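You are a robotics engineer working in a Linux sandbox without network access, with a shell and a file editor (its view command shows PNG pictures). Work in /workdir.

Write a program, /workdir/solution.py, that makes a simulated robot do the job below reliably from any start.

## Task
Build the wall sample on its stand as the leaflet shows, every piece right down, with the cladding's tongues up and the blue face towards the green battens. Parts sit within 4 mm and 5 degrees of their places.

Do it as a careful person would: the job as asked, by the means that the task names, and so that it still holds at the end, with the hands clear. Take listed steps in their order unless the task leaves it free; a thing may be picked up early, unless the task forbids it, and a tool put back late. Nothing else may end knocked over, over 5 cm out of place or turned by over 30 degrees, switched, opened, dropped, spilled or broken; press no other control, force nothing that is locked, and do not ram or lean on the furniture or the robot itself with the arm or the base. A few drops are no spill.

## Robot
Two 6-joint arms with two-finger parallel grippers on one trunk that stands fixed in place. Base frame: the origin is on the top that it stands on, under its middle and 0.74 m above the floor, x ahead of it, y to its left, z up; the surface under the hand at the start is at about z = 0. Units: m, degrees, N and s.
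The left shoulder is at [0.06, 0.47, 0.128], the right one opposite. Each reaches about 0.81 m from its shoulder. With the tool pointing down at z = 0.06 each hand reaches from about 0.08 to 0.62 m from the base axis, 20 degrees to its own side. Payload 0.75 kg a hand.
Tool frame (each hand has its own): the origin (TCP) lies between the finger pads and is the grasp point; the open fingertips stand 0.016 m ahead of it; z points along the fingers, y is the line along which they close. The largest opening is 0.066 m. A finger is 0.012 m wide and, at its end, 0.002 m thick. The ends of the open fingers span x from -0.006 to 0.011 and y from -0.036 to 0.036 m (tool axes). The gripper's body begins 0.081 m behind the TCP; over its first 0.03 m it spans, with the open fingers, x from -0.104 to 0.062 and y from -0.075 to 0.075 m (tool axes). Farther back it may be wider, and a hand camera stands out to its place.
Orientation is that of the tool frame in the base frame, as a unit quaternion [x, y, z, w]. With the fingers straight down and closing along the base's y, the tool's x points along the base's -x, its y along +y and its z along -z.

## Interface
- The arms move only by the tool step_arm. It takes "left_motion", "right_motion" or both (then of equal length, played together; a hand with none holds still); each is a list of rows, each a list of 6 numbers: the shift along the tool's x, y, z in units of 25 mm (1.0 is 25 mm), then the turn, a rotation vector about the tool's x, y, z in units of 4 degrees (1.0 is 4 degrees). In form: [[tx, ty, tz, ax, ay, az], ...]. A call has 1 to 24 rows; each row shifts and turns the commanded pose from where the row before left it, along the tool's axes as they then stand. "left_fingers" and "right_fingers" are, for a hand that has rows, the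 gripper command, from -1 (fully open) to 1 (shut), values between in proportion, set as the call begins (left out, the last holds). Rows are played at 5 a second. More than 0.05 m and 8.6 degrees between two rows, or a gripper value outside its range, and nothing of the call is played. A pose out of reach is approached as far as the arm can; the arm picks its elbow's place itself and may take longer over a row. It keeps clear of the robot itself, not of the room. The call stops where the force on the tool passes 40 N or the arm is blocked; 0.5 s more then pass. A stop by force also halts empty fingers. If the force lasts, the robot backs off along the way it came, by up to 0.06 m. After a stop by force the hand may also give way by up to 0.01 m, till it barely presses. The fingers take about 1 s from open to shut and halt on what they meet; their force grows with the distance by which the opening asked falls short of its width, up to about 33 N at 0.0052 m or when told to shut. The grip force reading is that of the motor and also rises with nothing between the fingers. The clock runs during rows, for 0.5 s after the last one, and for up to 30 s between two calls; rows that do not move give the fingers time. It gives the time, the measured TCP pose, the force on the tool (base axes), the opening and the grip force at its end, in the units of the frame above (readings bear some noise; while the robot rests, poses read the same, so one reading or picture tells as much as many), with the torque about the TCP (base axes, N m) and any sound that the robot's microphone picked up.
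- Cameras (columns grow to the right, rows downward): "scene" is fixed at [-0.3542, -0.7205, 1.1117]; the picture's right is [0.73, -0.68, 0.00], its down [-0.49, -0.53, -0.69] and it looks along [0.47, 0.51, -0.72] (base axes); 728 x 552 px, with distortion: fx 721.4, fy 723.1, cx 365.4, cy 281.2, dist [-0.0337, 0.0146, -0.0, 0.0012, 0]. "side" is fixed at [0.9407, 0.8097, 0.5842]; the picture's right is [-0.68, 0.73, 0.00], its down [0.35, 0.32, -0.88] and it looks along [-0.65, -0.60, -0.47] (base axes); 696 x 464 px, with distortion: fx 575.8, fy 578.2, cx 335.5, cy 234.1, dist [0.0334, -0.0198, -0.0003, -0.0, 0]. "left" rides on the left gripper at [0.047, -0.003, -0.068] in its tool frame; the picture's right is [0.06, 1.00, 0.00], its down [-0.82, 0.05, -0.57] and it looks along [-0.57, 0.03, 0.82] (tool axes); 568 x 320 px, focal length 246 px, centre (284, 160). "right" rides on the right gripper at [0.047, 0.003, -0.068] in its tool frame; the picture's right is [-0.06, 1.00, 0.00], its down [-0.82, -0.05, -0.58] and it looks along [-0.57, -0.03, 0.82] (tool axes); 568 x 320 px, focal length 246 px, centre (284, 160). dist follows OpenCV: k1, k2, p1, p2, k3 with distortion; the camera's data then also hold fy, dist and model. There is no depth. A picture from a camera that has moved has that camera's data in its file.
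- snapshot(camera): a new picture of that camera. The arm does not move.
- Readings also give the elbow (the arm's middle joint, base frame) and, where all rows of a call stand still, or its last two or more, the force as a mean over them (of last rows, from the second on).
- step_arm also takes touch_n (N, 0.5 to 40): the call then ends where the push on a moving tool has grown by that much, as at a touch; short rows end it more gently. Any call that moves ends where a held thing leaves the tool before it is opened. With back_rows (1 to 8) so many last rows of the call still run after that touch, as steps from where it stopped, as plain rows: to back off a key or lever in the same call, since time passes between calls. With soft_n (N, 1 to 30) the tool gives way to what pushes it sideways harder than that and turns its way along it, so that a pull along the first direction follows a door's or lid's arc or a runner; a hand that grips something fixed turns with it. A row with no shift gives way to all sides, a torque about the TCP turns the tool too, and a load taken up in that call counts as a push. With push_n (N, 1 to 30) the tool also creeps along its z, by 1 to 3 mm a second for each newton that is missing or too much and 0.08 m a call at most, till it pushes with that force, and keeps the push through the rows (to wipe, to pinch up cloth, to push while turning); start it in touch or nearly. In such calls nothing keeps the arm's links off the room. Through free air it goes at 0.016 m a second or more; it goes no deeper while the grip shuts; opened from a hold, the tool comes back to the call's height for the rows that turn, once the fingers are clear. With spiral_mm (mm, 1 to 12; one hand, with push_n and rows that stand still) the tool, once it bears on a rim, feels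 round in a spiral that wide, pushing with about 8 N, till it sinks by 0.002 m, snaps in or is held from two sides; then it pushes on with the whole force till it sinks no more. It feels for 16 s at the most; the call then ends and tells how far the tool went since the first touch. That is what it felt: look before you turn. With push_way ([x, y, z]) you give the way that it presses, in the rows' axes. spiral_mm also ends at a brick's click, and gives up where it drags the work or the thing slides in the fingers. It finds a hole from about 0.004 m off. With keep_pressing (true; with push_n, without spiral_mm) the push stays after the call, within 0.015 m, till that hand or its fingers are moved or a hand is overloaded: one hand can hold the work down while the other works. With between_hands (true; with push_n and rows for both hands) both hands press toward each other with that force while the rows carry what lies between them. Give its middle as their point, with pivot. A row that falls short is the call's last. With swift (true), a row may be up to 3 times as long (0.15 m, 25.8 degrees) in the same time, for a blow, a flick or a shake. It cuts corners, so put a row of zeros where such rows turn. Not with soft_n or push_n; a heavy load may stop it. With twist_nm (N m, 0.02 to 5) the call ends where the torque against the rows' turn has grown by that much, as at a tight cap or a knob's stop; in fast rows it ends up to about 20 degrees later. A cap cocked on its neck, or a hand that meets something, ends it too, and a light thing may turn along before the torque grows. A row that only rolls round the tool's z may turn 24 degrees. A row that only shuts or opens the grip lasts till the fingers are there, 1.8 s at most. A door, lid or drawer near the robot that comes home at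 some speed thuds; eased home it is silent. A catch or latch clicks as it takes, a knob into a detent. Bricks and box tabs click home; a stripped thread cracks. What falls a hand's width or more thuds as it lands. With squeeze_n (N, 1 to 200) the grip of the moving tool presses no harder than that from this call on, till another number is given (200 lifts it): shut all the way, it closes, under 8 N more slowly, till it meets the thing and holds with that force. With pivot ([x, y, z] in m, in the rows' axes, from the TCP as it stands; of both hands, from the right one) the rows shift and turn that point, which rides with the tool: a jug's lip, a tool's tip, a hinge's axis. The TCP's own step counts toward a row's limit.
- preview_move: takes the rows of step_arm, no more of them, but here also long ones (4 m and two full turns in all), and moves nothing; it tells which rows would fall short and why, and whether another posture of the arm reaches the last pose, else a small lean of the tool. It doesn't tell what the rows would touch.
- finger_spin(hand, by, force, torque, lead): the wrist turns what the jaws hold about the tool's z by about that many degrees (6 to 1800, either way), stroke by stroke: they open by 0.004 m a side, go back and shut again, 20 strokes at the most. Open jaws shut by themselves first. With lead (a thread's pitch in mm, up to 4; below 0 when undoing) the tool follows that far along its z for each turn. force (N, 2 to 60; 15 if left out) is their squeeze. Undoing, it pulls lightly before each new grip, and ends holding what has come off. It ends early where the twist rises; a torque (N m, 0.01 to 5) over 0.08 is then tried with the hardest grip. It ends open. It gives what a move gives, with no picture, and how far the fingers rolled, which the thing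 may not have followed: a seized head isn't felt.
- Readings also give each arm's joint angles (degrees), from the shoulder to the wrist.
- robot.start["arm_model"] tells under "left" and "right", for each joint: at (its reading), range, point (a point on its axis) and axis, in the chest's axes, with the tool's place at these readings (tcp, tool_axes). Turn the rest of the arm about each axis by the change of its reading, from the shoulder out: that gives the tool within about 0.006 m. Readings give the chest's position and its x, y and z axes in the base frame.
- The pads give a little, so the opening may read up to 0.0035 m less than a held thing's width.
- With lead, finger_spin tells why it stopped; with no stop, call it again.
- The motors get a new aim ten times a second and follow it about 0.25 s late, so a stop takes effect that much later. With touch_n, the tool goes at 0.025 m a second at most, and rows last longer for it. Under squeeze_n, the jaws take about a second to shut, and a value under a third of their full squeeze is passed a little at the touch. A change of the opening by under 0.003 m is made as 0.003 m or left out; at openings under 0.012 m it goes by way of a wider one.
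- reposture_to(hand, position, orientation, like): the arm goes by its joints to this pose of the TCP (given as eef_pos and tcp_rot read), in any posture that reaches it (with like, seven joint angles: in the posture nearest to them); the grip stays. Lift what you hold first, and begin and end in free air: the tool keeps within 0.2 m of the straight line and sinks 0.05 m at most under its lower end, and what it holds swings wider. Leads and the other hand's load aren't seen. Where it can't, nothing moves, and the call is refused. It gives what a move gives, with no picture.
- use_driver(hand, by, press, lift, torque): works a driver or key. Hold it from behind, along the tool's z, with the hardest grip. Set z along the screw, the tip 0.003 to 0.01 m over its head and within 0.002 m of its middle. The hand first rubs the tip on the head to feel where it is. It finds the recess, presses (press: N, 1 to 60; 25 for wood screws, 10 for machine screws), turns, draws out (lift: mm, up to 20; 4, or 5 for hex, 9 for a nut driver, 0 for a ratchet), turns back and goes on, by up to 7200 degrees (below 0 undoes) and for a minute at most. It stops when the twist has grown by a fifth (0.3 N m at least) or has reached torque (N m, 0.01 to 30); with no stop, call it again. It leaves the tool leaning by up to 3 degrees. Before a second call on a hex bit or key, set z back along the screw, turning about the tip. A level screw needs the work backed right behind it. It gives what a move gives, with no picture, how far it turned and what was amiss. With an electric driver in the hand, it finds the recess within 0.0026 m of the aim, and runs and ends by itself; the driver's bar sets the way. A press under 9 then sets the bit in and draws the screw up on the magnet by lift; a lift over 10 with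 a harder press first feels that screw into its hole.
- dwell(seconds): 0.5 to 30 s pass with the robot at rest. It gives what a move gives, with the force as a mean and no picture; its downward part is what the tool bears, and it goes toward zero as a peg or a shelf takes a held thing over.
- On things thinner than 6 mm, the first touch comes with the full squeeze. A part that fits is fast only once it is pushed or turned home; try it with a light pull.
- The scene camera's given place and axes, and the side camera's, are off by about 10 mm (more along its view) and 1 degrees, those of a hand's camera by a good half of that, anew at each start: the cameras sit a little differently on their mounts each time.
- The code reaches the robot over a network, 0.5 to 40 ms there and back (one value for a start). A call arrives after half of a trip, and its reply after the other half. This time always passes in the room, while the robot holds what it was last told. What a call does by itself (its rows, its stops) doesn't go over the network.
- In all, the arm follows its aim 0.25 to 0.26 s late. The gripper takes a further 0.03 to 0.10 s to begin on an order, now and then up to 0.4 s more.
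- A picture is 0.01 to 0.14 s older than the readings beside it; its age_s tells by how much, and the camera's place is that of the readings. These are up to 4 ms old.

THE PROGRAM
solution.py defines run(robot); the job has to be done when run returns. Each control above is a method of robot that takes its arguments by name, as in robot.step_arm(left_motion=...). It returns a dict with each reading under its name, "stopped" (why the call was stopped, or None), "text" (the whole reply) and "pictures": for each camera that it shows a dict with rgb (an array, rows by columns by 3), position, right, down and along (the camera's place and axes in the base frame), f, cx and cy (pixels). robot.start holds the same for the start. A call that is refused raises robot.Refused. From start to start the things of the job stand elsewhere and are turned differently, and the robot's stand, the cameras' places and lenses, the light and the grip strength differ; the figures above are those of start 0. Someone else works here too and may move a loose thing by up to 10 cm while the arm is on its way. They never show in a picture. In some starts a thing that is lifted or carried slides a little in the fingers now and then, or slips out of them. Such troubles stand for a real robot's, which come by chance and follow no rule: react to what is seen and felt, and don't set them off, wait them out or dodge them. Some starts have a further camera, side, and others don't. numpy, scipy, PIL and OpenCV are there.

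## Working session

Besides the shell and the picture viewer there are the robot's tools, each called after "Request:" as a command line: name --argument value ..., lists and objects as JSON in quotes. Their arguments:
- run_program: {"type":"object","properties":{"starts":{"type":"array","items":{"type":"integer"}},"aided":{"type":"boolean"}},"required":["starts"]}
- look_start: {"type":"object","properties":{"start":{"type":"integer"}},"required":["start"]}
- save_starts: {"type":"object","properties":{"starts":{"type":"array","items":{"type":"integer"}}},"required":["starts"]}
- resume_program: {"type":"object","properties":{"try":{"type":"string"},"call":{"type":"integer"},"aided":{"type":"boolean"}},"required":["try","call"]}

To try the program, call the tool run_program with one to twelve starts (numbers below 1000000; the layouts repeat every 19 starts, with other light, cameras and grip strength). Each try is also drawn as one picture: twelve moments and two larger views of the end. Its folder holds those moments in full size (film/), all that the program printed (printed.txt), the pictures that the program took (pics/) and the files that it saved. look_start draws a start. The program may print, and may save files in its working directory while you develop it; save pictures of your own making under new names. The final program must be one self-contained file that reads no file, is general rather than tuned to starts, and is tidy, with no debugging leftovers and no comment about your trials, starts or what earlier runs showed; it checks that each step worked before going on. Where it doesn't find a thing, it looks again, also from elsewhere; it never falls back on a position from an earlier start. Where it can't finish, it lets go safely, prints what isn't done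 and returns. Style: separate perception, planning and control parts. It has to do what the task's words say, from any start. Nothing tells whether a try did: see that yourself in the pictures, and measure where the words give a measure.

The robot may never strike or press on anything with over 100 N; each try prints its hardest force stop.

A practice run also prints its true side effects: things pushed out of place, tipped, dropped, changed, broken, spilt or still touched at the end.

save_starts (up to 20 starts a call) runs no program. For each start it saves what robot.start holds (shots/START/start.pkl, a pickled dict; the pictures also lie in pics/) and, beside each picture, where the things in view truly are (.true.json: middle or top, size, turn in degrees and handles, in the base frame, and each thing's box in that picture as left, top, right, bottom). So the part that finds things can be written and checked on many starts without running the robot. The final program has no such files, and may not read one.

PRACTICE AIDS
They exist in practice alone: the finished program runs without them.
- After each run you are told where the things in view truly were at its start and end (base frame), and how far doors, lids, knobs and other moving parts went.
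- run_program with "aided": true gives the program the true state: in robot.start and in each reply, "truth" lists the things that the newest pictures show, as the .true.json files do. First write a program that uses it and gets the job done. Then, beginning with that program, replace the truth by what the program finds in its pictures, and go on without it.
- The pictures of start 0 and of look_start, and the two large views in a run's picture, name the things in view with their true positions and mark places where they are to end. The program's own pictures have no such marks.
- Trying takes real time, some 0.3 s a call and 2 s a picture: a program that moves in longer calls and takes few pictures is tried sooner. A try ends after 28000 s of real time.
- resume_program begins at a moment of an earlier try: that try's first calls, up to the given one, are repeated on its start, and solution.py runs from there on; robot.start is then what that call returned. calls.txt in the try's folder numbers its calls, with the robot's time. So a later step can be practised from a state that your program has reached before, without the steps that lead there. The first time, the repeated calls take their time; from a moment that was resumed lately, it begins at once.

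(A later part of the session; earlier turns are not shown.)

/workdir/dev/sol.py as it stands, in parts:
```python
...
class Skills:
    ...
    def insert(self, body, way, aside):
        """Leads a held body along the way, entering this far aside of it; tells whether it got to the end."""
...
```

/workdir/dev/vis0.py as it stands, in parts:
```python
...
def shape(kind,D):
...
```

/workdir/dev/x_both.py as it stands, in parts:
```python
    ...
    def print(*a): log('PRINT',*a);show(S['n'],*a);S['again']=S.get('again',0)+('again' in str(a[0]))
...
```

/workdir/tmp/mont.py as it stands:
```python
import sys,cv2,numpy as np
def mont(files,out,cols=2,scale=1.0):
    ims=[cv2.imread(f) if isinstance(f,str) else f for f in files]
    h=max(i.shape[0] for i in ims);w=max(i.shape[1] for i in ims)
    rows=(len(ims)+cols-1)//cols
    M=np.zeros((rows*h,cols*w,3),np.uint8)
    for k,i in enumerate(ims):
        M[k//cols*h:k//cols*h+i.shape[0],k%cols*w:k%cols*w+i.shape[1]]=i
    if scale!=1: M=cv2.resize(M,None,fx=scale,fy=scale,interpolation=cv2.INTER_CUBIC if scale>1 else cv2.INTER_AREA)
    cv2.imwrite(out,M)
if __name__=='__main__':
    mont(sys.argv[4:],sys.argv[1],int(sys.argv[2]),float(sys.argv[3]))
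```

```bash
cd /workdir && cat src/50_plan.py
```

```text
# ======================================================================================
# Planning
# ======================================================================================

@dataclass
class Way:
    """Poses in the stand's axes: a part is lined up at each stop, led through the entry, then lowered to the end."""
    stops: np.ndarray
    entry: np.ndarray
    end: np.ndarray

    def poses(self):
        return np.r_[self.stops, self.entry, [self.end]]


@dataclass
class Place:
    """Where a part goes, and the stops on its way there, in the stand's axes and in millimetres.

    The last stop but one is 5 mm over the part's slot or tenon; a part that has neither is let go there.
    """
    kind: Kind
    stops: list
    tipped: bool = False  # a long board goes in with one corner first
    sideways: tuple = ()  # lower ways in from the wall's ends, each in place of the stops before the last two

    def pose(self):
        return shift(np.multiply(self.stops[-1], MM))

    def error(self, pose):
        """How far the part's middle is shifted and turned from this place."""
        middle = shift(self.kind.middle)
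        return vector_of(inverse(self.pose() @ middle) @ pose @ middle)

    def free_drop(self):
        """The height over its place from which on the stand holds the part, so that it can be let go."""
        return (self.stops[-2][Z] - 17 - self.stops[-1][Z]) * MM

    def is_guided(self):
        return bool(self.free_drop() > 0)

    def holds(self, pose):
        offset = (pose - self.pose())[:3, 3]
        return norm(offset[:2]) < 0.004 and offset[Z] < self.free_drop()

    def entries(self):
        """(cost, stops, entry) for each way of getting the part in.

        Tipped, its low corner has room to spare. That corner is then slid to the end of the slot,
        which leaves all the play to the other corner as the part is levelled.
        """
        stops = shift(np.multiply(self.stops[:-1], MM))
        depth, beyond = 13, 2 + 20 * self.kind.height
        straight = raised([-depth * MM] * self.is_guided()) @ stops[-1]
        yield 4 * self.tipped, stops, straight
        for lead in self.sideways:
            yield 1, np.r_[shift(np.multiply(lead, MM)), stops[-1:]], straight
        for side in (-1, 1) if self.tipped else ():
            corner = shift([0, side * self.kind.boxes.halves[0, Y], 0])
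            poses = np.array([stops[-1] @ shift([0, side * out * MM, -down * MM]) @ corner @ turn(X, -side * roll * DEG) @ inverse(corner)
                              for out, down, roll in ((-3.5, 1, 5), (-3.5, depth, 5), (beyond, depth, 5), (beyond, depth, 0))])
            yield 0, np.r_[stops[:-1], poses[:1]], poses[1:]

    def releases(self):
        """(cost, pose) for letting go in the place itself, or above it where the hand has no room lower."""
        heights = np.arange(0.01, self.free_drop() + MM / 2, 0.012)
        return [(0, self.pose()), *zip(8 + heights / 0.008, raised(heights) @ self.pose())]


def in_frame(side, *stops):
    """Stops (y, z) in the plane of the timber frame, on one side of its middle."""
    return [(-24, side * y, z) for y, z in stops]


# In the order of the leaflet's steps.
WALL = [Place(PLASTER, [(-82.4, 0, 62), (-82.4, 0, 39), (-82.4, 0, 12)], tipped=True),
        Place(STRAND, [(-38, 0, 100), (-64, 0, 72), (-64.5, 0, 39), (-64.5, 0, 12)], tipped=True),
        *[Place(CLADDING, [(74.2, 0, 182), (74.2, 0, 163), (74.2, 0, z)], tipped=True) for z in (34, 74, 114)],
        *[Place(BATTEN, [(26, y, 84), (47.5, y, 39), (47.5, y, 12)]) for y in (-44.7, 44.7)],
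        Place(FIBRE, [(0, 0, 100), (20, 0, 70), (20, 0, 39), (20, 0, 12)], tipped=True),
        Place(INSULATION, in_frame(1, (0, 203), (0, 189), (0, 66.5), (0, 64)),
              sideways=[in_frame(side, (135, 100), (112, 91), (0, 91)) for side in (-1, 1)]),
        *[Place(STUD, in_frame(side, (60, 203), (60, 189), (60, 92), (53.5, 87), (53.5, 64)),
                sideways=[in_frame(side, (128, 101), (105, 92), (60, 92))]) for side in (-1, 1)],
        Place(PLATE, in_frame(1, (0, 235), (0, 217), (0, 184)))]

TILTS = np.array([0] + [tilt * side for tilt in (7, 14, 21, 30, 45, 60, 75, 90) for side in (-1, 1)]) * DEG
CLOSING = {X: turn(Z, np.pi / 2) @ UPSIDE_DOWN, Y: UPSIDE_DOWN, Z: turn(X, np.pi / 2)}
SQUARE = np.zeros((1, 2))
SKEWS = np.concatenate([np.array([(15, 0), (27, 0), (38, 0), (0, 8), (0, 13), (0, 21), (0, 30)]) * side for side in (-DEG, DEG)])
DOUBLE_SKEWS = np.array([(swivel, roll) for swivel in (-35, -20, 20, 35) for roll in (-24, -13, 13, 24)]) * DEG
APPROACH = np.array([0, 0.015, 0.035, 0.06])
REGRASP_COST, STEPPING_STONE_COST = 5.0, 40.0
STAND_PLAY = spread([25, 25, 0], [0, 0, 18])


@dataclass
class Grasps:
    """Ways to hold a thing: tool poses in its axes, the widths between the pads, and how poor each hold is."""
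    tools: np.ndarray
    widths: np.ndarray
    costs: np.ndarray

    def __getitem__(self, which):
        return Grasps(self.tools[which], self.widths[which], self.costs[which])


@cache
def grasps_of(kind):
    rows = []
    for order, (axis, width, points) in enumerate(kind.grips):
        tilts = np.arange(0, 360, 15) * DEG if axis == Z else TILTS
        for rank, point in enumerate(points):
            tools = (shift(np.multiply(point, MM)) @ CLOSING[axis] @ turn(Y, tilts)[:, None] @ [UPRIGHT, HALF_TURN]).reshape(-1, 4, 4)
            free = hand_boxes((width + 4) * MM).at(tools).gap(kind.boxes) > 0.0015
            rows += [(tool, width * MM, 0.3 * order + 0.8 * rank / len(points)) for tool in tools[free]]
    return Grasps(*map(np.array, zip(*rows)))


def pick_opening(width, skew=SQUARE[0]):
    return np.minimum(width + 0.016 + 0.027 * norm(skew), FULL_OPENING)


def release_opening(width):
    return min(width + 0.007, FULL_OPENING)


def skewed(tools, skew):
    """Tool poses swivelled and rolled out of square with the thing, which the shutting pads then turn."""
    level = shift(tools[..., :3, 3] - [0, 0, 0.008]) @ turn(Z, np.arctan2(tools[..., 1, 1], tools[..., 0, 1]))
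    return level @ turn(Z, skew[0]) @ turn(Y, skew[1]) @ inverse(level) @ tools


def posture_costs(arm, ways, spare=DEG):
    """How awkward each way (..., steps, 4, 4) of the tool is for the arm; infinite where it is out of reach or failed twice."""
    q = arm.solve(ways)
    slack = arm.slack(q).min(-1)
    lean = np.arccos(np.clip(-ways[..., 0, 2, 2], -1, 1))
    cost = 2 * np.exp(-np.maximum(slack, 0) / (5 * DEG)) + (lean / (45 * DEG)) ** 2
    troubles = sum(np.exp(-np.square(norm((q - trouble)[..., :5]).min(-1) / (18 * DEG))) for trouble in arm.troubles)
    smooth = np.abs(np.diff(q, axis=-2)).max((-1, -2)) < 35 * DEG
    feasible = (slack > spare) & smooth & (np.abs(ways[..., 0, 2, 1]) < 0.55) & (lean < 100 * DEG) & (troubles < 1.5)
    return np.where(feasible, cost + 4 * troubles, np.inf)


def way_costs(arm, ways, openings, obstacles, least=0.001, spare=DEG):
    """posture_costs for ways (n, steps, 4, 4), raised for tight spots and infinite where the hand would touch."""
    costs = posture_costs(arm, ways, spare)
    for opening in np.unique(openings[np.isfinite(costs)]):
        which = np.isfinite(costs) & (openings == opening)
        gaps = clearance(arm, arm.solve(ways[which]).reshape(-1, 6), hand_boxes(opening), obstacles)
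        gaps = gaps.reshape(which.sum(), -1).min(1)
        costs[which] += np.where(gaps > least, 6 / (1 + np.exp(gaps / 0.002)) + 2 * np.exp(-gaps / 0.008), np.inf)
    return costs


def hold_costs(kind, poses, grasps):
    """Rises with the torque that the thing's weight has about the closing axis."""
    tools = poses @ grasps.tools
    lever = np.cross(kind.centre(poses) - tools[..., :3, 3], tools[..., :3, 1])[..., 2]
    return (lever * kind.volume / 7e-6) ** 2


@dataclass
class Move:
    """One hand's part of a transfer: how it takes the body and, unless that goes to the wall, where it sets it down."""
    cost: float
    arm: ArmModel
    body: Body
    twin: np.ndarray
    grasp: np.ndarray
    width: float
    skew: np.ndarray
    spot: np.ndarray = None

    def tool(self):
        return skewed(self.body.pose() @ self.twin @ self.grasp, self.skew)

    def opening(self):
        return pick_opening(self.width, self.skew)


class Planner:
    """Finds which hand takes a part and how, by way of the table where one hold cannot do both ends."""

    def __init__(self, scene):
        self.scene = scene

    def next_move(self, place, bodies):
        """The first move of the best plan that brings one of these bodies to the place, or None."""
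        grasps = grasps_of(place.kind)
        ends = self.ends(place, bodies)
        if not any(np.isfinite(costs).any() for costs in ends.values()):
            return None
        for skews, least in ((SQUARE, 0.001), (SQUARE, -0.005), (SKEWS, 0.001), (np.r_[SKEWS, DOUBLE_SKEWS], -0.003)):
            picks = [pick for body in bodies for arm in ends for pick in self.picks(arm, body, grasps, skews, least)]
            moves = [replace(pick, cost=pick.cost + ends[pick.arm][index]) for pick, index in picks]
            for good_enough, thorough in ((2 * REGRASP_COST, False), (STEPPING_STONE_COST, True)):
                if all(move.cost > good_enough for move in moves):
                    moves += [move for body in bodies for move in self.regrasps([p for p, _ in picks if p.body is body], ends, thorough)]
            best = min(moves, key=lambda move: move.cost, default=None)
            if picks and np.isfinite(best.cost):
                return best
        return None

    def clearing_move(self, body):
        """A move that takes a neighbour of the body out of the hand's way, or None."""
        neighbours = [other for other in self.scene.on(None) if other.kind in LOOSE_PARTS and other is not body]
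        for other in sorted(neighbours, key=lambda other: float(other.boxes().gap(body.boxes(), 0.15)))[:2]:
            for move in self.regrasps(self.square_picks(other), {}):
                return move
        return None

    def stand_move(self, origin):
        """A move that slides the stand, no farther than STAND_PLAY from its origin, to where all of it is in easy reach."""
        stand, rng = self.scene.all_of(STAND)[0], self.scene.rng
        picks, others = self.square_picks(stand), self.scene.things(stand)
        room = min(stand.boxes().gap(others), 0.008) - 0.001
        for share in sorted(rng.uniform(-1, 1, (400, 6)) * (STAND_PLAY > 0), key=norm):
            way = steps(stand.pose(), origin @ pose_of(share * STAND_PLAY), 0.008)
            if STAND.boxes.at(way).gap(others).min() > room and self.in_reach(way[-1], 3.5 * DEG):
                moves = [replace(pick, spot=way[-1], cost=pick.cost + self.sliding_cost(pick, way, others)) for pick in picks]
                if any(np.isfinite(move.cost) for move in moves):
                    return min(moves, key=lambda move: move.cost)
        return None

    def sliding_cost(self, pick, way, obstacles):
        tools = np.r_[[pick.tool()], way @ pick.grasp, backed_off(way[-1] @ pick.grasp, APPROACH)]
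        return way_costs(pick.arm, tools[None], np.array([pick.opening()]), obstacles)[0]

    def in_reach(self, stand, spare):
        """Whether, with the stand at this pose, some arm reaches each place with so much to spare in its joints."""
        for place in WALL:
            grasps = grasps_of(place.kind)
            tools = grasps.tools[grasps.tools[:, 2, 2] < -0.4]
            ways = stand @ shift(np.multiply(place.stops[-2:], MM)) @ tools[:, None]
            if not any(np.isfinite(posture_costs(arm, ways, spare)).any() for arm in self.scene.arms.values()):
                return False
        return True

    def way_in(self, move, place):
        """The best way to the place for the body as the hand really holds it, or None."""
        held = Grasps(inverse(move.body.on_carrier())[None], np.array([move.width]), 0)
        entries, releases = self.insertions(move.arm, place, held, [move.body], -0.001, -0.5 * DEG)
        if np.isfinite(entries.min() + releases.min()):
            return Way(*list(place.entries())[entries.argmin()][1:], place.releases()[releases.argmin()][1])
        return None

    def spot_for(self, move, place):
        """Where to set down the body as the hand really holds it, or None."""
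        held = replace(move, cost=0, grasp=inverse(move.body.on_carrier()))
        if move.spot is not None:
            way = backed_off(move.spot @ held.grasp, APPROACH)[None]
            free = move.body.kind.boxes.at(move.spot).gap(self.scene.things(move.body)) > 0.01
            if free and np.isfinite(posture_costs(move.arm, way, -0.5 * DEG)):
                return move.spot
        ends = self.ends(place, [move.body]) if move.body.kind is place.kind else {}
        return next((regrasp.spot for regrasp in self.regrasps([held], ends)), None)

    def push(self, body, pose):
        """The arm and the tool pose with which shut fingers best press the body down to this pose, or None."""
        high_end = np.sign(body.pose()[2, Y]) * (abs(body.pose()[2, Y]) > DEG) * 0.4 * body.kind.boxes.halves[-1, Y]
        yaw, lean, roll = np.mgrid[0:360:30, 0:31:10, 0:360:30].reshape(3, -1) * DEG
        tools = pose @ shift([0, high_end, body.kind.height]) @ turn(Z, yaw) @ turn(Y, lean) @ turn(Z, roll) @ UPSIDE_DOWN @ raised(-0.016)
        ways = raised(np.linspace(0, body.pose()[2, 3] - pose[2, 3] + 0.025, 5)) @ tools[:, None]
        options = [(cost, arm, tool) for arm in self.scene.arms.values()
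                   for cost, tool in zip(way_costs(arm, ways, np.zeros(len(ways)), self.scene.things(body)), tools)]
        cost, arm, tool = min(options, key=lambda option: option[0])
        return (arm, tool) if np.isfinite(cost) else None

    def ends(self, place, bodies):
        """For each arm, the cost of fitting the part with each grasp; with no room to spare, if it must be."""
        grasps, pose = grasps_of(place.kind), self.scene.all_of(STAND)[0].pose() @ place.pose()
        for margins in ((0.001, DEG), (0, 0)):
            ends = {arm: np.maximum(*[costs.min(0) for costs in self.insertions(arm, place, grasps, bodies, *margins)])
                    + grasps.costs + hold_costs(place.kind, pose, grasps) for arm in self.scene.arms.values()}
            if any(np.isfinite(costs).any() for costs in ends.values()):
                break
        return ends

    def insertions(self, arm, place, grasps, bodies, least, spare):
        """The costs of the place's entries and of its releases (rows) with each grasp (columns)."""
        stand, obstacles = self.scene.all_of(STAND)[0].pose(), self.scene.things(*bodies)
        openings = np.array([release_opening(width) for width in grasps.widths])

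        def costs_along(poses):
            tools = stand @ np.array([pose for a, b in zip(poses, poses[1:]) for pose in steps(a, b, 0.02)]) @ grasps.tools[:, None]
            return way_costs(arm, tools, openings, obstacles, least, spare)

        def costs_above(pose, heights):
            return posture_costs(arm, backed_off(stand @ pose @ grasps.tools, heights), spare)

        entries = [cost + costs_along([stops[0], *stops, *entry]) + np.minimum(costs_above(stops[0], [0, 0.04, 0.08]), 3)
                   + np.where(place.kind.boxes.at(stand @ stops[0]).gap(obstacles) > 0.012, 0, np.inf)
                   for cost, stops, entry in place.entries()]
        mouth = shift(np.multiply(place.stops[-2], MM))
        releases = [cost + costs_along([mouth, mouth, pose]) + np.minimum(costs_above(pose, [0, 0.04]), 3)
                    + np.where(np.isfinite(costs_above(pose, APPROACH[:3])), 0, np.inf) for cost, pose in place.releases()]
        return np.array(entries), np.array(releases)

    def picks(self, arm, body, grasps, skews, least):
        """(move, index of its grasp) for each way in which the arm can take the body from where it lies."""
        others = self.scene.things(body)
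        for twin in body.kind.twins:
            pose = body.pose() @ twin
            for skew in skews:
                ways = backed_off(skewed(pose @ grasps.tools, skew), APPROACH)
                obstacles = Boxes.join([others, body.boxes()]) if skew.any() else others
                costs = way_costs(arm, ways, pick_opening(grasps.widths, skew), obstacles, least)
                costs += hold_costs(body.kind, pose, grasps) + norm(skew) / (12 * DEG)
                for index in np.flatnonzero(np.isfinite(costs)):
                    held = body.kind.boxes.at(ways[index, 0] @ inverse(grasps.tools[index]))
                    if not skew.any() or held.gap(Boxes.join([others, arm.foot()])) > 0.003:
                        yield Move(costs[index], arm, body, twin, grasps.tools[index], grasps.widths[index], skew), index

    def square_picks(self, body):
        return [pick for arm in self.scene.arms.values() for pick, _ in self.picks(arm, body, grasps_of(body.kind), SQUARE, 0.001)]

    def spots(self, body, count, span):
        """Random poses in which the body could rest on free table within span of the middle, and how crowded each one is."""
        kind, rng = body.kind, self.scene.rng
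        rests = [rest @ twin for rest in kind.rests for twin in kind.twins if kind not in SHEETS or rest is kind.rests[0]]
        places = np.c_[rng.uniform(0.1, 0.56, count), rng.uniform(-span, span, count), np.zeros(count)]
        poses = shift(places) @ turn(Z, rng.uniform(0, 2 * np.pi, count)) @ np.array(rests)[rng.integers(len(rests), size=count)]
        room = kind.boxes.at(poses).gap(Boxes.join([self.scene.things(body), *[a.foot() for a in self.scene.arms.values()]]))
        inland = np.array([cv2.pointPolygonTest(self.scene.table, place[:2], True) for place in places])
        free = (room > 0.018) & (inland > 0.09)
        return poses[free], 4 * np.exp(-room[free] / 0.025)

    def regrasps(self, picks, ends, thorough=False):
        """Moves to the table from where one more move reaches the wall; failing that, ones that stand the body up.

        A thorough search tries more grasps, on the part of the table that both arms reach.
        """
        if not picks:
            return
        body, obstacles = picks[0].body, self.scene.things(picks[0].body)
        kind, grasps = body.kind, grasps_of(body.kind)
        spots, crowding = self.spots(body, 12000, 0.18) if thorough else self.spots(body, 2500, 0.55)
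        picks = sorted(picks, key=lambda pick: pick.cost)
        picks = picks[:20] + picks[20::1 + len(picks) // 40]
        ranked = {arm: np.argsort(costs)[:np.isfinite(costs).sum()] for arm, costs in ends.items()}
        finals = [(arm, twin, index) for arm, order in ranked.items() for twin in kind.twins
                  for index in (order[::1 + len(order) // 40] if thorough else order[:16])]

        def costs_at(arm, poses, grasp, width, checked):
            ways, opening = backed_off(poses @ grasp, APPROACH if checked else APPROACH[[0, -1]]), pick_opening(width)
            costs = way_costs(arm, ways, np.full(len(ways), opening), obstacles, 0.002) if checked else posture_costs(arm, ways)
            reached = np.flatnonzero(np.isfinite(costs))
            costs[reached[hand_boxes(opening).at(ways[reached, 0]).bottom() < 0.002]] = np.inf
            return costs + hold_costs(kind, poses, Grasps(grasp, width, 0))

        for checked in (False, True):
            down = np.array([pick.cost + costs_at(pick.arm, spots, pick.grasp, pick.width, checked) for pick in picks])
            onward = np.min([ends[arm][i] + costs_at(arm, spots @ twin, grasps.tools[i], grasps.widths[i], checked)
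                             for arm, twin, i in finals] + [np.full(len(spots), np.inf)], 0)
            stepping_stone = STEPPING_STONE_COST + 10 * (np.abs(spots[:, 2, 2]) < 0.5) + 40 * norm(spots[:, :2, 3] - [0.35, 0])
            total = down.min(0) + np.minimum(onward, stepping_stone) + crowding + REGRASP_COST * (2 if kind in SHEETS else 1)
            best = np.argsort(total)[:60]
            spots, crowding = spots[best], crowding[best]
        if len(best) and np.isfinite(total[best[0]]):
            yield replace(picks[down[:, best[0]].argmin()], cost=total[best[0]], spot=spots[0])
```

```bash
cd /workdir && cat src/65_skills.py src/70_job.py
```

```text
# ---- Skills --------------------------------------------------------------------------

SHUT_HAND = hand_boxes(0)


class Skills:
    """Moves under the eyes of the hand cameras; each raises Setback where it does not work."""

    def __init__(self, robot):
        self.robot, self.scene = robot, Scene(robot.start)
        self.arms = list(self.scene.arms.values())
        self.drives = {arm: Drive(robot, arm) for arm in self.arms}

    def picture(self, arm):
        return View(self.robot.snapshot(camera=arm.hand)["pictures"][arm.hand], arm, self.scene.other(arm))

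    # Getting about

    def go(self, arm, goal, floor=0.0):
        scene = self.scene
        path = route(arm, arm.q, goal, scene.carried(arm), scene.obstacles(arm), scene.rng, floor)
        if path is None:
            raise Setback(f"there is no free route for the {arm.hand} arm")
        for posture in path:
            room = clearance(arm, np.array([arm.q, posture]), scene.carried(arm), scene.obstacles(arm)).min()
            self.drives[arm].follow([posture], 0.035 if room > 0.035 else 0.025)

    def park(self, arm):
        goal = mirrored(arm.hand, PARKED)
        if np.abs(arm.q - goal).max() > 3 * DEG:
            self.go(arm, goal, SURVEY_HEIGHT if self.scene.missing else 0)

    def back_off(self, arm):
        """Lifts the hand, with what it holds, clear of what is around it."""
        scene = self.scene
        doubtful = [body.boxes().grown([0.1, 0.1, 0.02] if body.kind is STAND else 0.02) for body in scene.lost]
        around = Boxes.join([scene.obstacles(arm), *doubtful])
        distance = rise(arm, arm.pose(), scene.carried(arm) if scene.on(arm) else SHUT_HAND, around, 0.03)
        start = arm.pose()
        for part in [0.012, distance] if distance > 0.02 else [distance] if distance else []:
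            self.drives[arm].glide(backed_off(start, [part])[0], touching=part < distance)

    def tour(self, stops):
        """Pictures from these (arm, posture) stops, high over the table."""
        views = []
        for arm, posture in stops:
            try:
                self.park(self.scene.other(arm))
                self.go(arm, posture, SURVEY_HEIGHT)
                views.append(self.picture(arm))
            except Setback as reason:
                print(f"Leaving out one view: {reason}.")
        return views

    # Taking and setting down

    def take(self, move):
        self.take_hold(move)
        self.back_off(move.arm)
        self.watch(move.body, move.arm)

    def take_hold(self, move):
        arm, body, drive = move.arm, move.body, self.drives[move.arm]
        self.park(self.scene.other(arm))
        drive.fingers(move.opening())
        planned = move.tool()
        hover = rise(arm, planned, SHUT_HAND, body.boxes(), 0.03)
        self.go(arm, arm.solve(backed_off(planned, [hover])[0]))
        body.loosen(LEANING / 2)
        view = self.picture(arm)
        self.scene.check_table(view)
        if body in self.scene.bodies:
            self.scene.reconsider(view, body)

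        def aim(distance):
            change = vector_of(inverse(planned) @ move.tool())
            if body not in self.scene.bodies or norm(change[:3]) > 0.012 or norm(change[3:]) > 10 * DEG:
                raise Setback("it is not where it was")
            return backed_off(move.tool(), [distance])[0]

        heights = np.arange(0, hover + MM, 0.002)
        near = heights[np.minimum(SHUT_HAND.at(backed_off(planned, heights)).gap(body.boxes()), 0.007).argmax()]
        drive.settle(aim(near), FINGERTIPS, 0.002)
        self.confirm(arm, body)
        drive.settle(aim(near), FINGERTIPS, 0.0012)
        if not drive.descend(aim(0)):
            raise Setback("the fingers met something")
        self.confirm(arm, body)
        drive.settle(aim(0), FINGERTIPS, 0.0015)
        self.grip(move)

    def confirm(self, arm, body):
        body.loosen(2 * CREEP)
        self.scene.check(self.picture(arm), [body])

    def grip(self, move):
        """Shuts the fingers; the pads square the body, which keeps its place within their plane."""
        arm, body = move.arm, move.body
        self.drives[arm].fingers(0)
        if not -0.006 < arm.opening - move.width < 0.002 + 0.045 * norm(move.skew):
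            self.drives[arm].fingers(move.opening())
            self.scene.lose(body)
            raise Setback("the fingers did not close on it")
        slid = vector_of(inverse(arm.pose()) @ move.tool()) * [1, 0, 1, 0, 1, 0]
        body.put(arm.pose() @ pose_of(slid) @ inverse(move.grasp), GRIPPED + norm(move.skew) * SLIP, arm, arm.pose())
        arm.load_changed()

    def watch(self, body, *arms):
        """Takes new pictures of a held body and of the stand."""
        scene = self.scene
        if body.carrier.opening < 0.005:
            raise Setback("it slipped out of the fingers")
        body.loosen(WOBBLE)
        for stand in scene.all_of(STAND):
            stand.loosen(CREEP)
        views = [self.picture(arm) for arm in arms]
        for view in views:
            scene.check(view, scene.all_of(STAND))
        if STAND in scene.missing:
            raise Setback("the stand is not where it was")
        if body.carrier in arms:
            scene.find_held(views, body)
        for view in views:
            scene.observe(view, [body], may_move=True)

    def let_go(self, body, opening, carrier=None):
        arm = body.carrier
        self.drives[arm].fingers(opening)
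        body.put(body.pose(), LEANING / 2, carrier)
        arm.load_changed()

    def set_down(self, move, spot):
        arm, body, drive = move.arm, move.body, self.drives[move.arm]

        def aim(height):
            return raised(height) @ spot @ inverse(body.on_carrier())

        self.park(self.scene.other(arm))
        self.go(arm, arm.solve(aim(0.03)))
        self.watch(body, arm)
        drive.settle(aim(0.007), body.kind.boxes.at(body.on_carrier()).corners()[0], 0.0015)
        drive.press(aim(0), 0.002)
        self.release_on_table(move)

    def slide(self, move):
        """Draws a body over the table towards the move's spot; returns its motion, in its own axes."""
        self.take_hold(move)
        drive, start = self.drives[move.arm], move.body.pose()
        with suppress(Setback):
            drive.drag(move.spot @ inverse(move.body.on_carrier()))
        with suppress(Setback):
            drive.ease_off()
        self.release_on_table(move)
        return inverse(start) @ move.body.pose()

    def release_on_table(self, move):
        arm, body = move.arm, move.body
        self.let_go(body, pick_opening(move.width))
        body.put(body.kind.levelled(body.pose())[0], FLAT)
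        self.back_off(arm)
        self.scene.check_table(self.picture(arm))

    def leave(self, body):
        """Lowers a held body onto whatever is below it, and lets go."""
        arm = body.carrier
        with suppress(Setback):
            self.drives[arm].descend(raised(-body.boxes().bottom()) @ arm.pose())
        self.let_go(body, pick_opening(arm.opening))
        self.back_off(arm)

    # Fitting parts

    def post(self, observer, body, pose, swept):
        """Brings a free hand, clear of the swept boxes, to where it sees the body at this pose."""
        self.drives[observer].fingers(FULL_OPENING)
        for posture in viewpoints(self.scene, self.picture(observer), body, pose, swept)[:4]:
            try:
                return self.go(observer, posture)
            except Setback as reason:
                print(f"Trying another viewpoint: {reason}.")

    def post_observer(self, body, way):
        """Brings the other hand to where it sees the body go in."""
        arm, stand = body.carrier, self.scene.all_of(STAND)[0].pose()
        poses = stand @ np.r_[raised([0.04]) @ way.stops[0], way.poses()]
        postures = [arm.q, *arm.solve(poses @ inverse(body.on_carrier()))]
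        swept = Boxes.join([arm.foot(), body.kind.boxes.at(poses[1]), *[arm.boxes(q) for q in postures]])
        self.post(self.scene.other(arm), body, stand @ way.stops[-1], swept)

    def pictures_of(self, body, pose):
        """Pictures from both hands, and from better places as long as they would show too little of the body at this pose."""
        views = [self.picture(arm) for arm in self.arms]
        for arm, other in (self.arms, self.arms[::-1]):
            if sum(len(edge_samples(view, body.kind, pose, self.scene.things(body)).weight) for view in views) < 40:
                with suppress(Setback):
                    self.park(other)
                    self.post(arm, body, pose, Boxes.join([other.boxes(), other.foot()]))
                    views.append(self.picture(arm))
        return views

    def aim(self, body, pose):
        """The tool pose that gives a held body this pose in the stand's axes."""
        return self.scene.all_of(STAND)[0].pose() @ pose @ inverse(body.on_carrier())

    def line_up(self, body, pose):
        arm, drive = body.carrier, self.drives[body.carrier]
        for _ in range(4):
            drive.settle(self.aim(body, pose), body.underside(), 0.0008)
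            self.watch(body, arm, self.scene.other(arm))
            if norm(drive.miss(self.aim(body, pose), body.underside()) * [1, 1, 0.3]).max() < 0.0011:
                break

    def advance(self, body, poses, stride):
        """Leads a held body from the first of these poses through the others; tells whether it got there.

        Its way is fixed at the start: to follow the stand with a part that is in it would drag it along.
        """
        arm, drive, stand = body.carrier, self.drives[body.carrier], self.scene.all_of(STAND)[0].pose()
        goals = [stand @ pose for a, b in zip(poses, poses[1:]) for pose in steps(a, b, stride)]
        for count, goal in enumerate(goals, 1):
            down = drive.stride(goal @ inverse(body.on_carrier()), body.underside())
            if not down or count % 2 == 0 or count == len(goals):
                self.watch(body, self.scene.other(arm))
            if drive.miss(goal @ inverse(body.on_carrier()), body.underside())[:, Z].max() > JAM + 0.003 * down:
                return False
        return True

    def insert(self, body, way, aside):
        """Leads a held body along the way, entering this far aside of it; tells whether it got to the end."""
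        arm, observer = body.carrier, self.scene.other(body.carrier)
        self.park(observer)
        first = self.aim(body, way.stops[0])
        hover = rise(arm, first, self.scene.carried(arm), self.scene.things(body), 0.055)
        self.go(arm, arm.solve(backed_off(first, [hover])[0]))
        self.post_observer(body, way)
        for _ in range(2):
            self.watch(body, arm, observer)
            self.drives[arm].glide(self.aim(body, way.stops[0]))
        for a, b in zip(way.stops[1:], way.stops[2:]):
            self.line_up(body, a)
            if not self.advance(body, [a, b], STRIDE):
                return False
        self.line_up(body, shift(aside) @ way.stops[-1])
        if not len(way.entry):
            return True
        if not self.advance(body, shift(aside) @ np.r_[way.stops[-1:], way.entry], SHORT_STRIDE):
            return False
        here = self.scene.on_stand(body)
        return self.advance(body, [here, shift([*here[:2, 3], way.end[Z, 3]])], STRIDE)

    def withdraw(self, body, way):
        """Takes out a body that did not go in: upward, or back along its way where the arm does not reach that high."""
        self.watch(body, *self.arms)
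        self.back_off(body.carrier)
        if body.boxes().gap(self.scene.things(body)) < 0.008:
            for stop in way.stops[-2::-1]:
                self.drives[body.carrier].glide(self.aim(body, stop))

    def release(self, move, place):
        """Lets go of a body in the stand, after pressing it home if it has come that far down its slot."""
        arm, body = move.arm, move.body
        proud = place.error(self.scene.on_stand(body))[Z]
        if place.is_guided() and proud < JAM:
            self.drives[arm].press(raised(-proud) @ arm.pose(), 0.003)
            self.watch(body, self.scene.other(arm))
        self.let_go(body, release_opening(move.width), self.scene.all_of(STAND)[0])
        self.back_off(arm)

    def push_down(self, arm, tool, height):
        """Presses with shut fingers from this height above the tool pose down to it."""
        drive = self.drives[arm]
        self.park(self.scene.other(arm))
        drive.fingers(0)
        self.go(arm, arm.solve(raised(height + 0.02) @ tool))
        drive.settle(raised(height + 0.006) @ tool, FINGERTIPS, 0.0015)
        drive.descend(tool)
        drive.press(arm.pose(), 0.005)
        self.back_off(arm)


# ======================================================================================
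# The job
# ======================================================================================

class Unfinished(Exception):
    """The job cannot go on."""


class Job:
    ATTEMPTS = 9
    MISSES = np.array([0, 0, 1.5, -1.5]) * MM  # tried in turn where a part does not go in

    def __init__(self, robot):
        self.skills = Skills(robot)
        self.scene, self.arms = self.skills.scene, self.skills.arms
        self.planner = Planner(self.scene)
        self.built = []
        self.unfound = 0
        self.slid = np.eye(4)

    def build(self):
        self.survey()
        for place in WALL:
            self.install(place)

    # Finding things

    def whole_table(self, arms, scatter):
        """Stops for a tour over the whole table, scattered by this angle around the usual ones."""
        return [(arm, np.clip(q + self.scene.rng.uniform(-1, 1, 6) * [1, 0, 0, 1, 0, 3] * scatter, *arm.range))
                for arm in arms for q in mirrored(arm.hand, SURVEY)]

    def survey(self):
        for arm in self.arms:
            with suppress(Setback):
                self.skills.drives[arm].follow([arm.q - [0, 14 * DEG, 0, 0, 0, 0]])
        for scatter in (0, 8 * DEG, 12 * DEG):
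            views = self.skills.tour(self.whole_table(self.arms, scatter))
            if STAND in self.scene.missing:
                self.scene.calibrate(views)
            if STAND not in self.scene.missing:
                self.scene.search(views)
            if not self.scene.missing:
                break
        if STAND in self.scene.missing:
            raise Unfinished("the stand was not found")
        self.unfound = len(self.scene.missing)

    def loose(self, kind):
        """The loose bodies of a kind, after a search with the free hands for whatever has gone missing."""
        scene, arms = self.scene, [arm for arm in self.arms if not self.scene.on(arm)]

        def at_hand():
            return [body for body in scene.all_of(kind) if body.carrier is None and STAND not in scene.missing]

        views = []
        for scatter in (None, 0, 10 * DEG):
            if at_hand() and len(scene.missing) <= self.unfound:
                break
            if scatter is not None:
                views += self.skills.tour(self.whole_table(arms, scatter))
            elif scene.lost:
                spots = [body.pose()[:3, 3] for body in scene.lost]
                views += self.skills.tour(survey_near([self.skills.picture(arm) for arm in arms], spots, scene.things(), 7))
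            for view in views:
                scene.check_table(view)
            if views:
                scene.search(views)
        self.unfound = len(scene.missing)
        if not at_hand():
            raise Unfinished(f"the {'stand' if STAND in scene.missing else kind.name} was not found")
        return at_hand()

    # Building

    def bring_stand_in_reach(self, spare):
        """Slides the stand a little where one of its slots leaves the arms' joints less than this to spare."""
        for _ in range(3):
            stand = self.loose(STAND)[0].pose()
            move = None if self.planner.in_reach(stand, spare) else self.planner.stand_move(stand @ inverse(self.slid))
            if move is None:
                return
            try:
                self.slid = self.slid @ self.skills.slide(move)
            except Setback as reason:
                print(f"Trying to slide the stand again: {reason}.")
                with suppress(Setback):
                    self.skills.back_off(move.arm)

    def install(self, place):
        self.forget_troubles()
        stuck = False
        for _ in range(self.ATTEMPTS):
            if not self.built:
                self.bring_stand_in_reach(3 * DEG if stuck else 1.2 * DEG)
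            bodies = self.loose(place.kind)
            move = self.planner.next_move(place, bodies)
            if move is None and stuck:
                move = self.planner.clearing_move(bodies[0])
            stuck = move is None
            if stuck:
                self.forget_troubles()
                self.scene.lose(bodies[0])
                continue
            try:
                self.transfer(move, place)
            except Setback as reason:
                print(f"Trying the {place.kind.name} again: {reason}.")
                move.arm.troubles.append(move.arm.q)
                self.recover(move, place)
            if move.body.carrier is not None and self.seat(move.body, place):
                self.built.append(move.body)
                return
        raise Unfinished(f"the {place.kind.name} could not be fitted")

    def forget_troubles(self):
        for arm in self.arms:
            arm.troubles.clear()

    def transfer(self, move, place):
        """Takes the body into the wall or, where this hold does not allow that, to a better spot on the table."""
        body = move.body
        self.skills.take(move)
        for miss in self.MISSES:
            way = self.planner.way_in(move, place) if move.spot is None else None
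            if way is None:
                return self.put_by(move, place)
            closing = inverse(body.on_carrier())[:3, 1] * [1, 1, 0]
            doubtful = closing if place.tipped else np.cross([0, 0, 1], closing)
            if self.skills.insert(body, way, miss * doubtful) or place.holds(self.scene.on_stand(body)):
                return self.skills.release(move, place)
            self.skills.withdraw(body, way)
        raise Setback("it does not go in")

    def put_by(self, move, place):
        if STAND in self.scene.missing:
            self.loose(STAND)
        spot = self.planner.spot_for(move, place)
        if spot is None:
            raise Setback("there is no room to set it down")
        self.skills.set_down(move, spot)

    def recover(self, move, place):
        """Frees the hand after a setback."""
        arm, body = move.arm, move.body
        if body in self.scene.on(None):
            self.scene.lose(body)
        for _ in range(4):
            try:
                stand = next(iter(self.scene.all_of(STAND)), None)
                if body.carrier is arm and (arm.opening < 0.005 or stand and place.holds(self.scene.on_stand(body))):
                    self.skills.let_go(body, release_opening(move.width), stand)
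                self.skills.back_off(arm)
                if body.carrier is arm:
                    self.put_by(replace(move, spot=None), place)
                return
            except Setback as reason:
                print(f"Freeing the {arm.hand} hand again: {reason}.")
        if body.carrier is arm:
            raise Unfinished(f"the {place.kind.name} could not be set down")

    def seat(self, body, place):
        """Checks that a body that was let go sits in its place, and presses it down where it stands proud."""
        for pushes_left in (2, 1, 0):
            home = body.carrier.pose() @ place.pose()
            if norm(body.on_carrier()[:2, 3] - place.pose()[:2, 3]) > 0.012:
                break
            merit = self.scene.find_released(self.skills.pictures_of(body, home), body, home)
            error = place.error(body.on_carrier())
            if merit < 0.1:
                break
            down = error[Z] < (0.0022 if pushes_left == 2 else 0.0033)
            if down and norm(error[:2]) < (0.003 if place.is_guided() else 0.0023) and norm(error[3:]) < 3 * DEG:
                return True
            push = self.planner.push(body, body.carrier.pose() @ place.pose())
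            if not pushes_left or push is None or norm(error[:2]) > 0.005 or down and not place.is_guided():
                body.put(body.pose(), LEANING)
                return False
            with suppress(Setback):
                self.skills.push_down(*push, max(error[Z], 0))
        self.scene.lose(body)
        return False

    def stand_clear(self):
        for arm in self.arms:
            with suppress(Setback):
                for body in self.scene.on(arm):
                    self.skills.leave(body)
                self.skills.park(arm)


def run(robot):
    job = Job(robot)
    try:
        job.build()
        print("The wall sample is built.")
    except Unfinished as reason:
        print(f"Not done, as {reason}. Still to be fitted: {', '.join(place.kind.name for place in WALL[len(job.built):])}.")
    job.stand_clear()
```

```bash
cd /workdir && python3 - <<'E'
import cv2,sys
sys.path.insert(0,'tmp')
from mont import mont
ims=[]
for s in (154,155,170,175,180,157):
    im=cv2.imread(f'runs/029_start{s}/film.png'); print(im.shape)
    h=im.shape[0]
    ims.append(im[int(h*0.55):])
mont(ims,'tmp/end029.png',2,0.62)
E
```

```text
(1000, 1280, 3)
(1000, 1280, 3)
(1000, 1280, 3)
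(1000, 1280, 3)
(1000, 1280, 3)
(1000, 1280, 3)
```

View /workdir/tmp/end029.png

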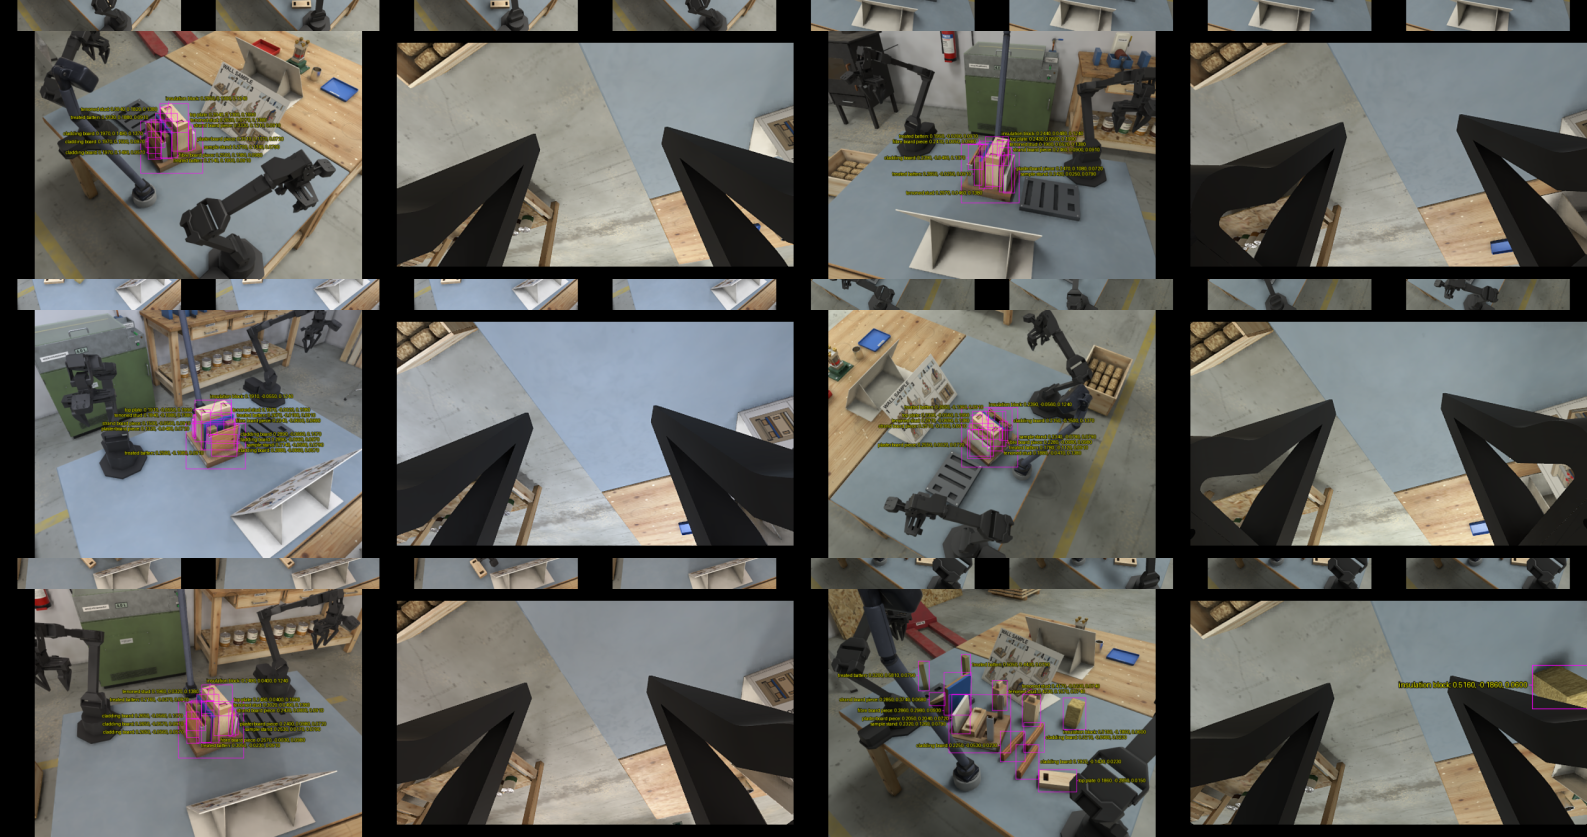

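```bash
cd /workdir && ls -d runs/0{16,18,19,20,22,23,24,25,28,29}_* | wc -l; grep -H -i -E "left the tool|slipped" runs/0{16,18,19,20,22,23,24,25,26,27,28,29}_*/printed.txt | cut -c1-150
```

```text
101
runs/016_start12/printed.txt:803 Trying the top plate again: the right arm stopped: stopped in row 11 (right hand): the held thing left the tool; the 
runs/016_start4/printed.txt:543 Trying the fibre board again: the right arm stopped: stopped in row 5 (right hand): the held thing left the tool; the 
runs/018_start21/printed.txt:317 Trying the cladding board again: the left arm stopped: stopped in row 5 (left hand): the held thing left the tool; th
runs/018_start27/printed.txt:309 Trying the cladding board again: the left arm stopped: stopped in row 9 (left hand): the held thing left the tool; th
runs/018_start27/printed.txt:384 Trying the cladding board again: the left arm stopped: stopped in row 6 (left hand): the held thing left the tool; th
runs/018_start36/printed.txt:831 Freeing the left hand again: the left arm stopped: stopped in row 17 (left hand): the held thing left the tool; the c
runs/018_start37/printed.txt:111 Trying the plasterboard again: the left arm stopped: stopped in row 7 (left hand): the held thing left the tool; the 
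runs/019_start20/printed.txt:106 Trying the plasterboard again: the left arm stopped: stopped in row 10 (left hand): the held thing left the tool; the
runs/020_start48/printed.txt:286 Trying the cladding board again: the right arm stopped: stopped in row 6 (right hand): the held thing left the tool; 
runs/022_start60/printed.txt:493 Trying the batten again: the left arm stopped: stopped in row 5 (left hand): the held thing left the tool; the comman
runs/022_start71/printed.txt:1014 Trying the cladding board again: the left arm stopped: stopped in row 7 (left hand): the held thing left the tool; t
runs/023_start81/printed.txt:422 Trying the batten again: the left arm stopped: stopped in row 6 (left hand): the held thing left the tool; the comman
runs/023_start81/printed.txt:504 Trying the batten again: the left arm stopped: stopped in row 6 (left hand): the held thing left the tool; the comman
runs/025_start113/printed.txt:Trying the stud again: the right arm stopped: stopped in row 5 (right hand): the held thing left the tool; the commanded
runs/025_start129/printed.txt:Trying the cladding board again: the right arm stopped: stopped in row 5 (right hand): the held thing left the tool; the
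runs/026_start136/printed.txt:473 Trying the batten again: the left arm stopped: stopped in row 10 (left hand): the held thing left the tool; the comm
runs/026_start136/printed.txt:514 Trying the batten again: the left arm stopped: stopped in row 8 (left hand): the held thing left the tool; the comma
runs/026_start136/printed.txt:974 Trying the top plate again: the right arm stopped: stopped in row 7 (right hand): the held thing left the tool; the 
runs/028_start145/printed.txt:Trying the top plate again: the right arm stopped: stopped in row 6 (right hand): the held thing left the tool; the comm
runs/028_start146/printed.txt:Trying the cladding board again: the right arm stopped: stopped in row 7 (right hand): the held thing left the tool; the
runs/028_start149/printed.txt:Trying the batten again: the right arm stopped: stopped in row 5 (right hand): the held thing left the tool; the command
runs/029_start157/printed.txt:Trying the strand board again: the left arm stopped: stopped in row 6 (left hand): the held thing left the tool; the com
runs/029_start175/printed.txt:Trying the cladding board again: the right arm stopped: stopped in row 5 (right hand): the held thing left the tool; the
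```

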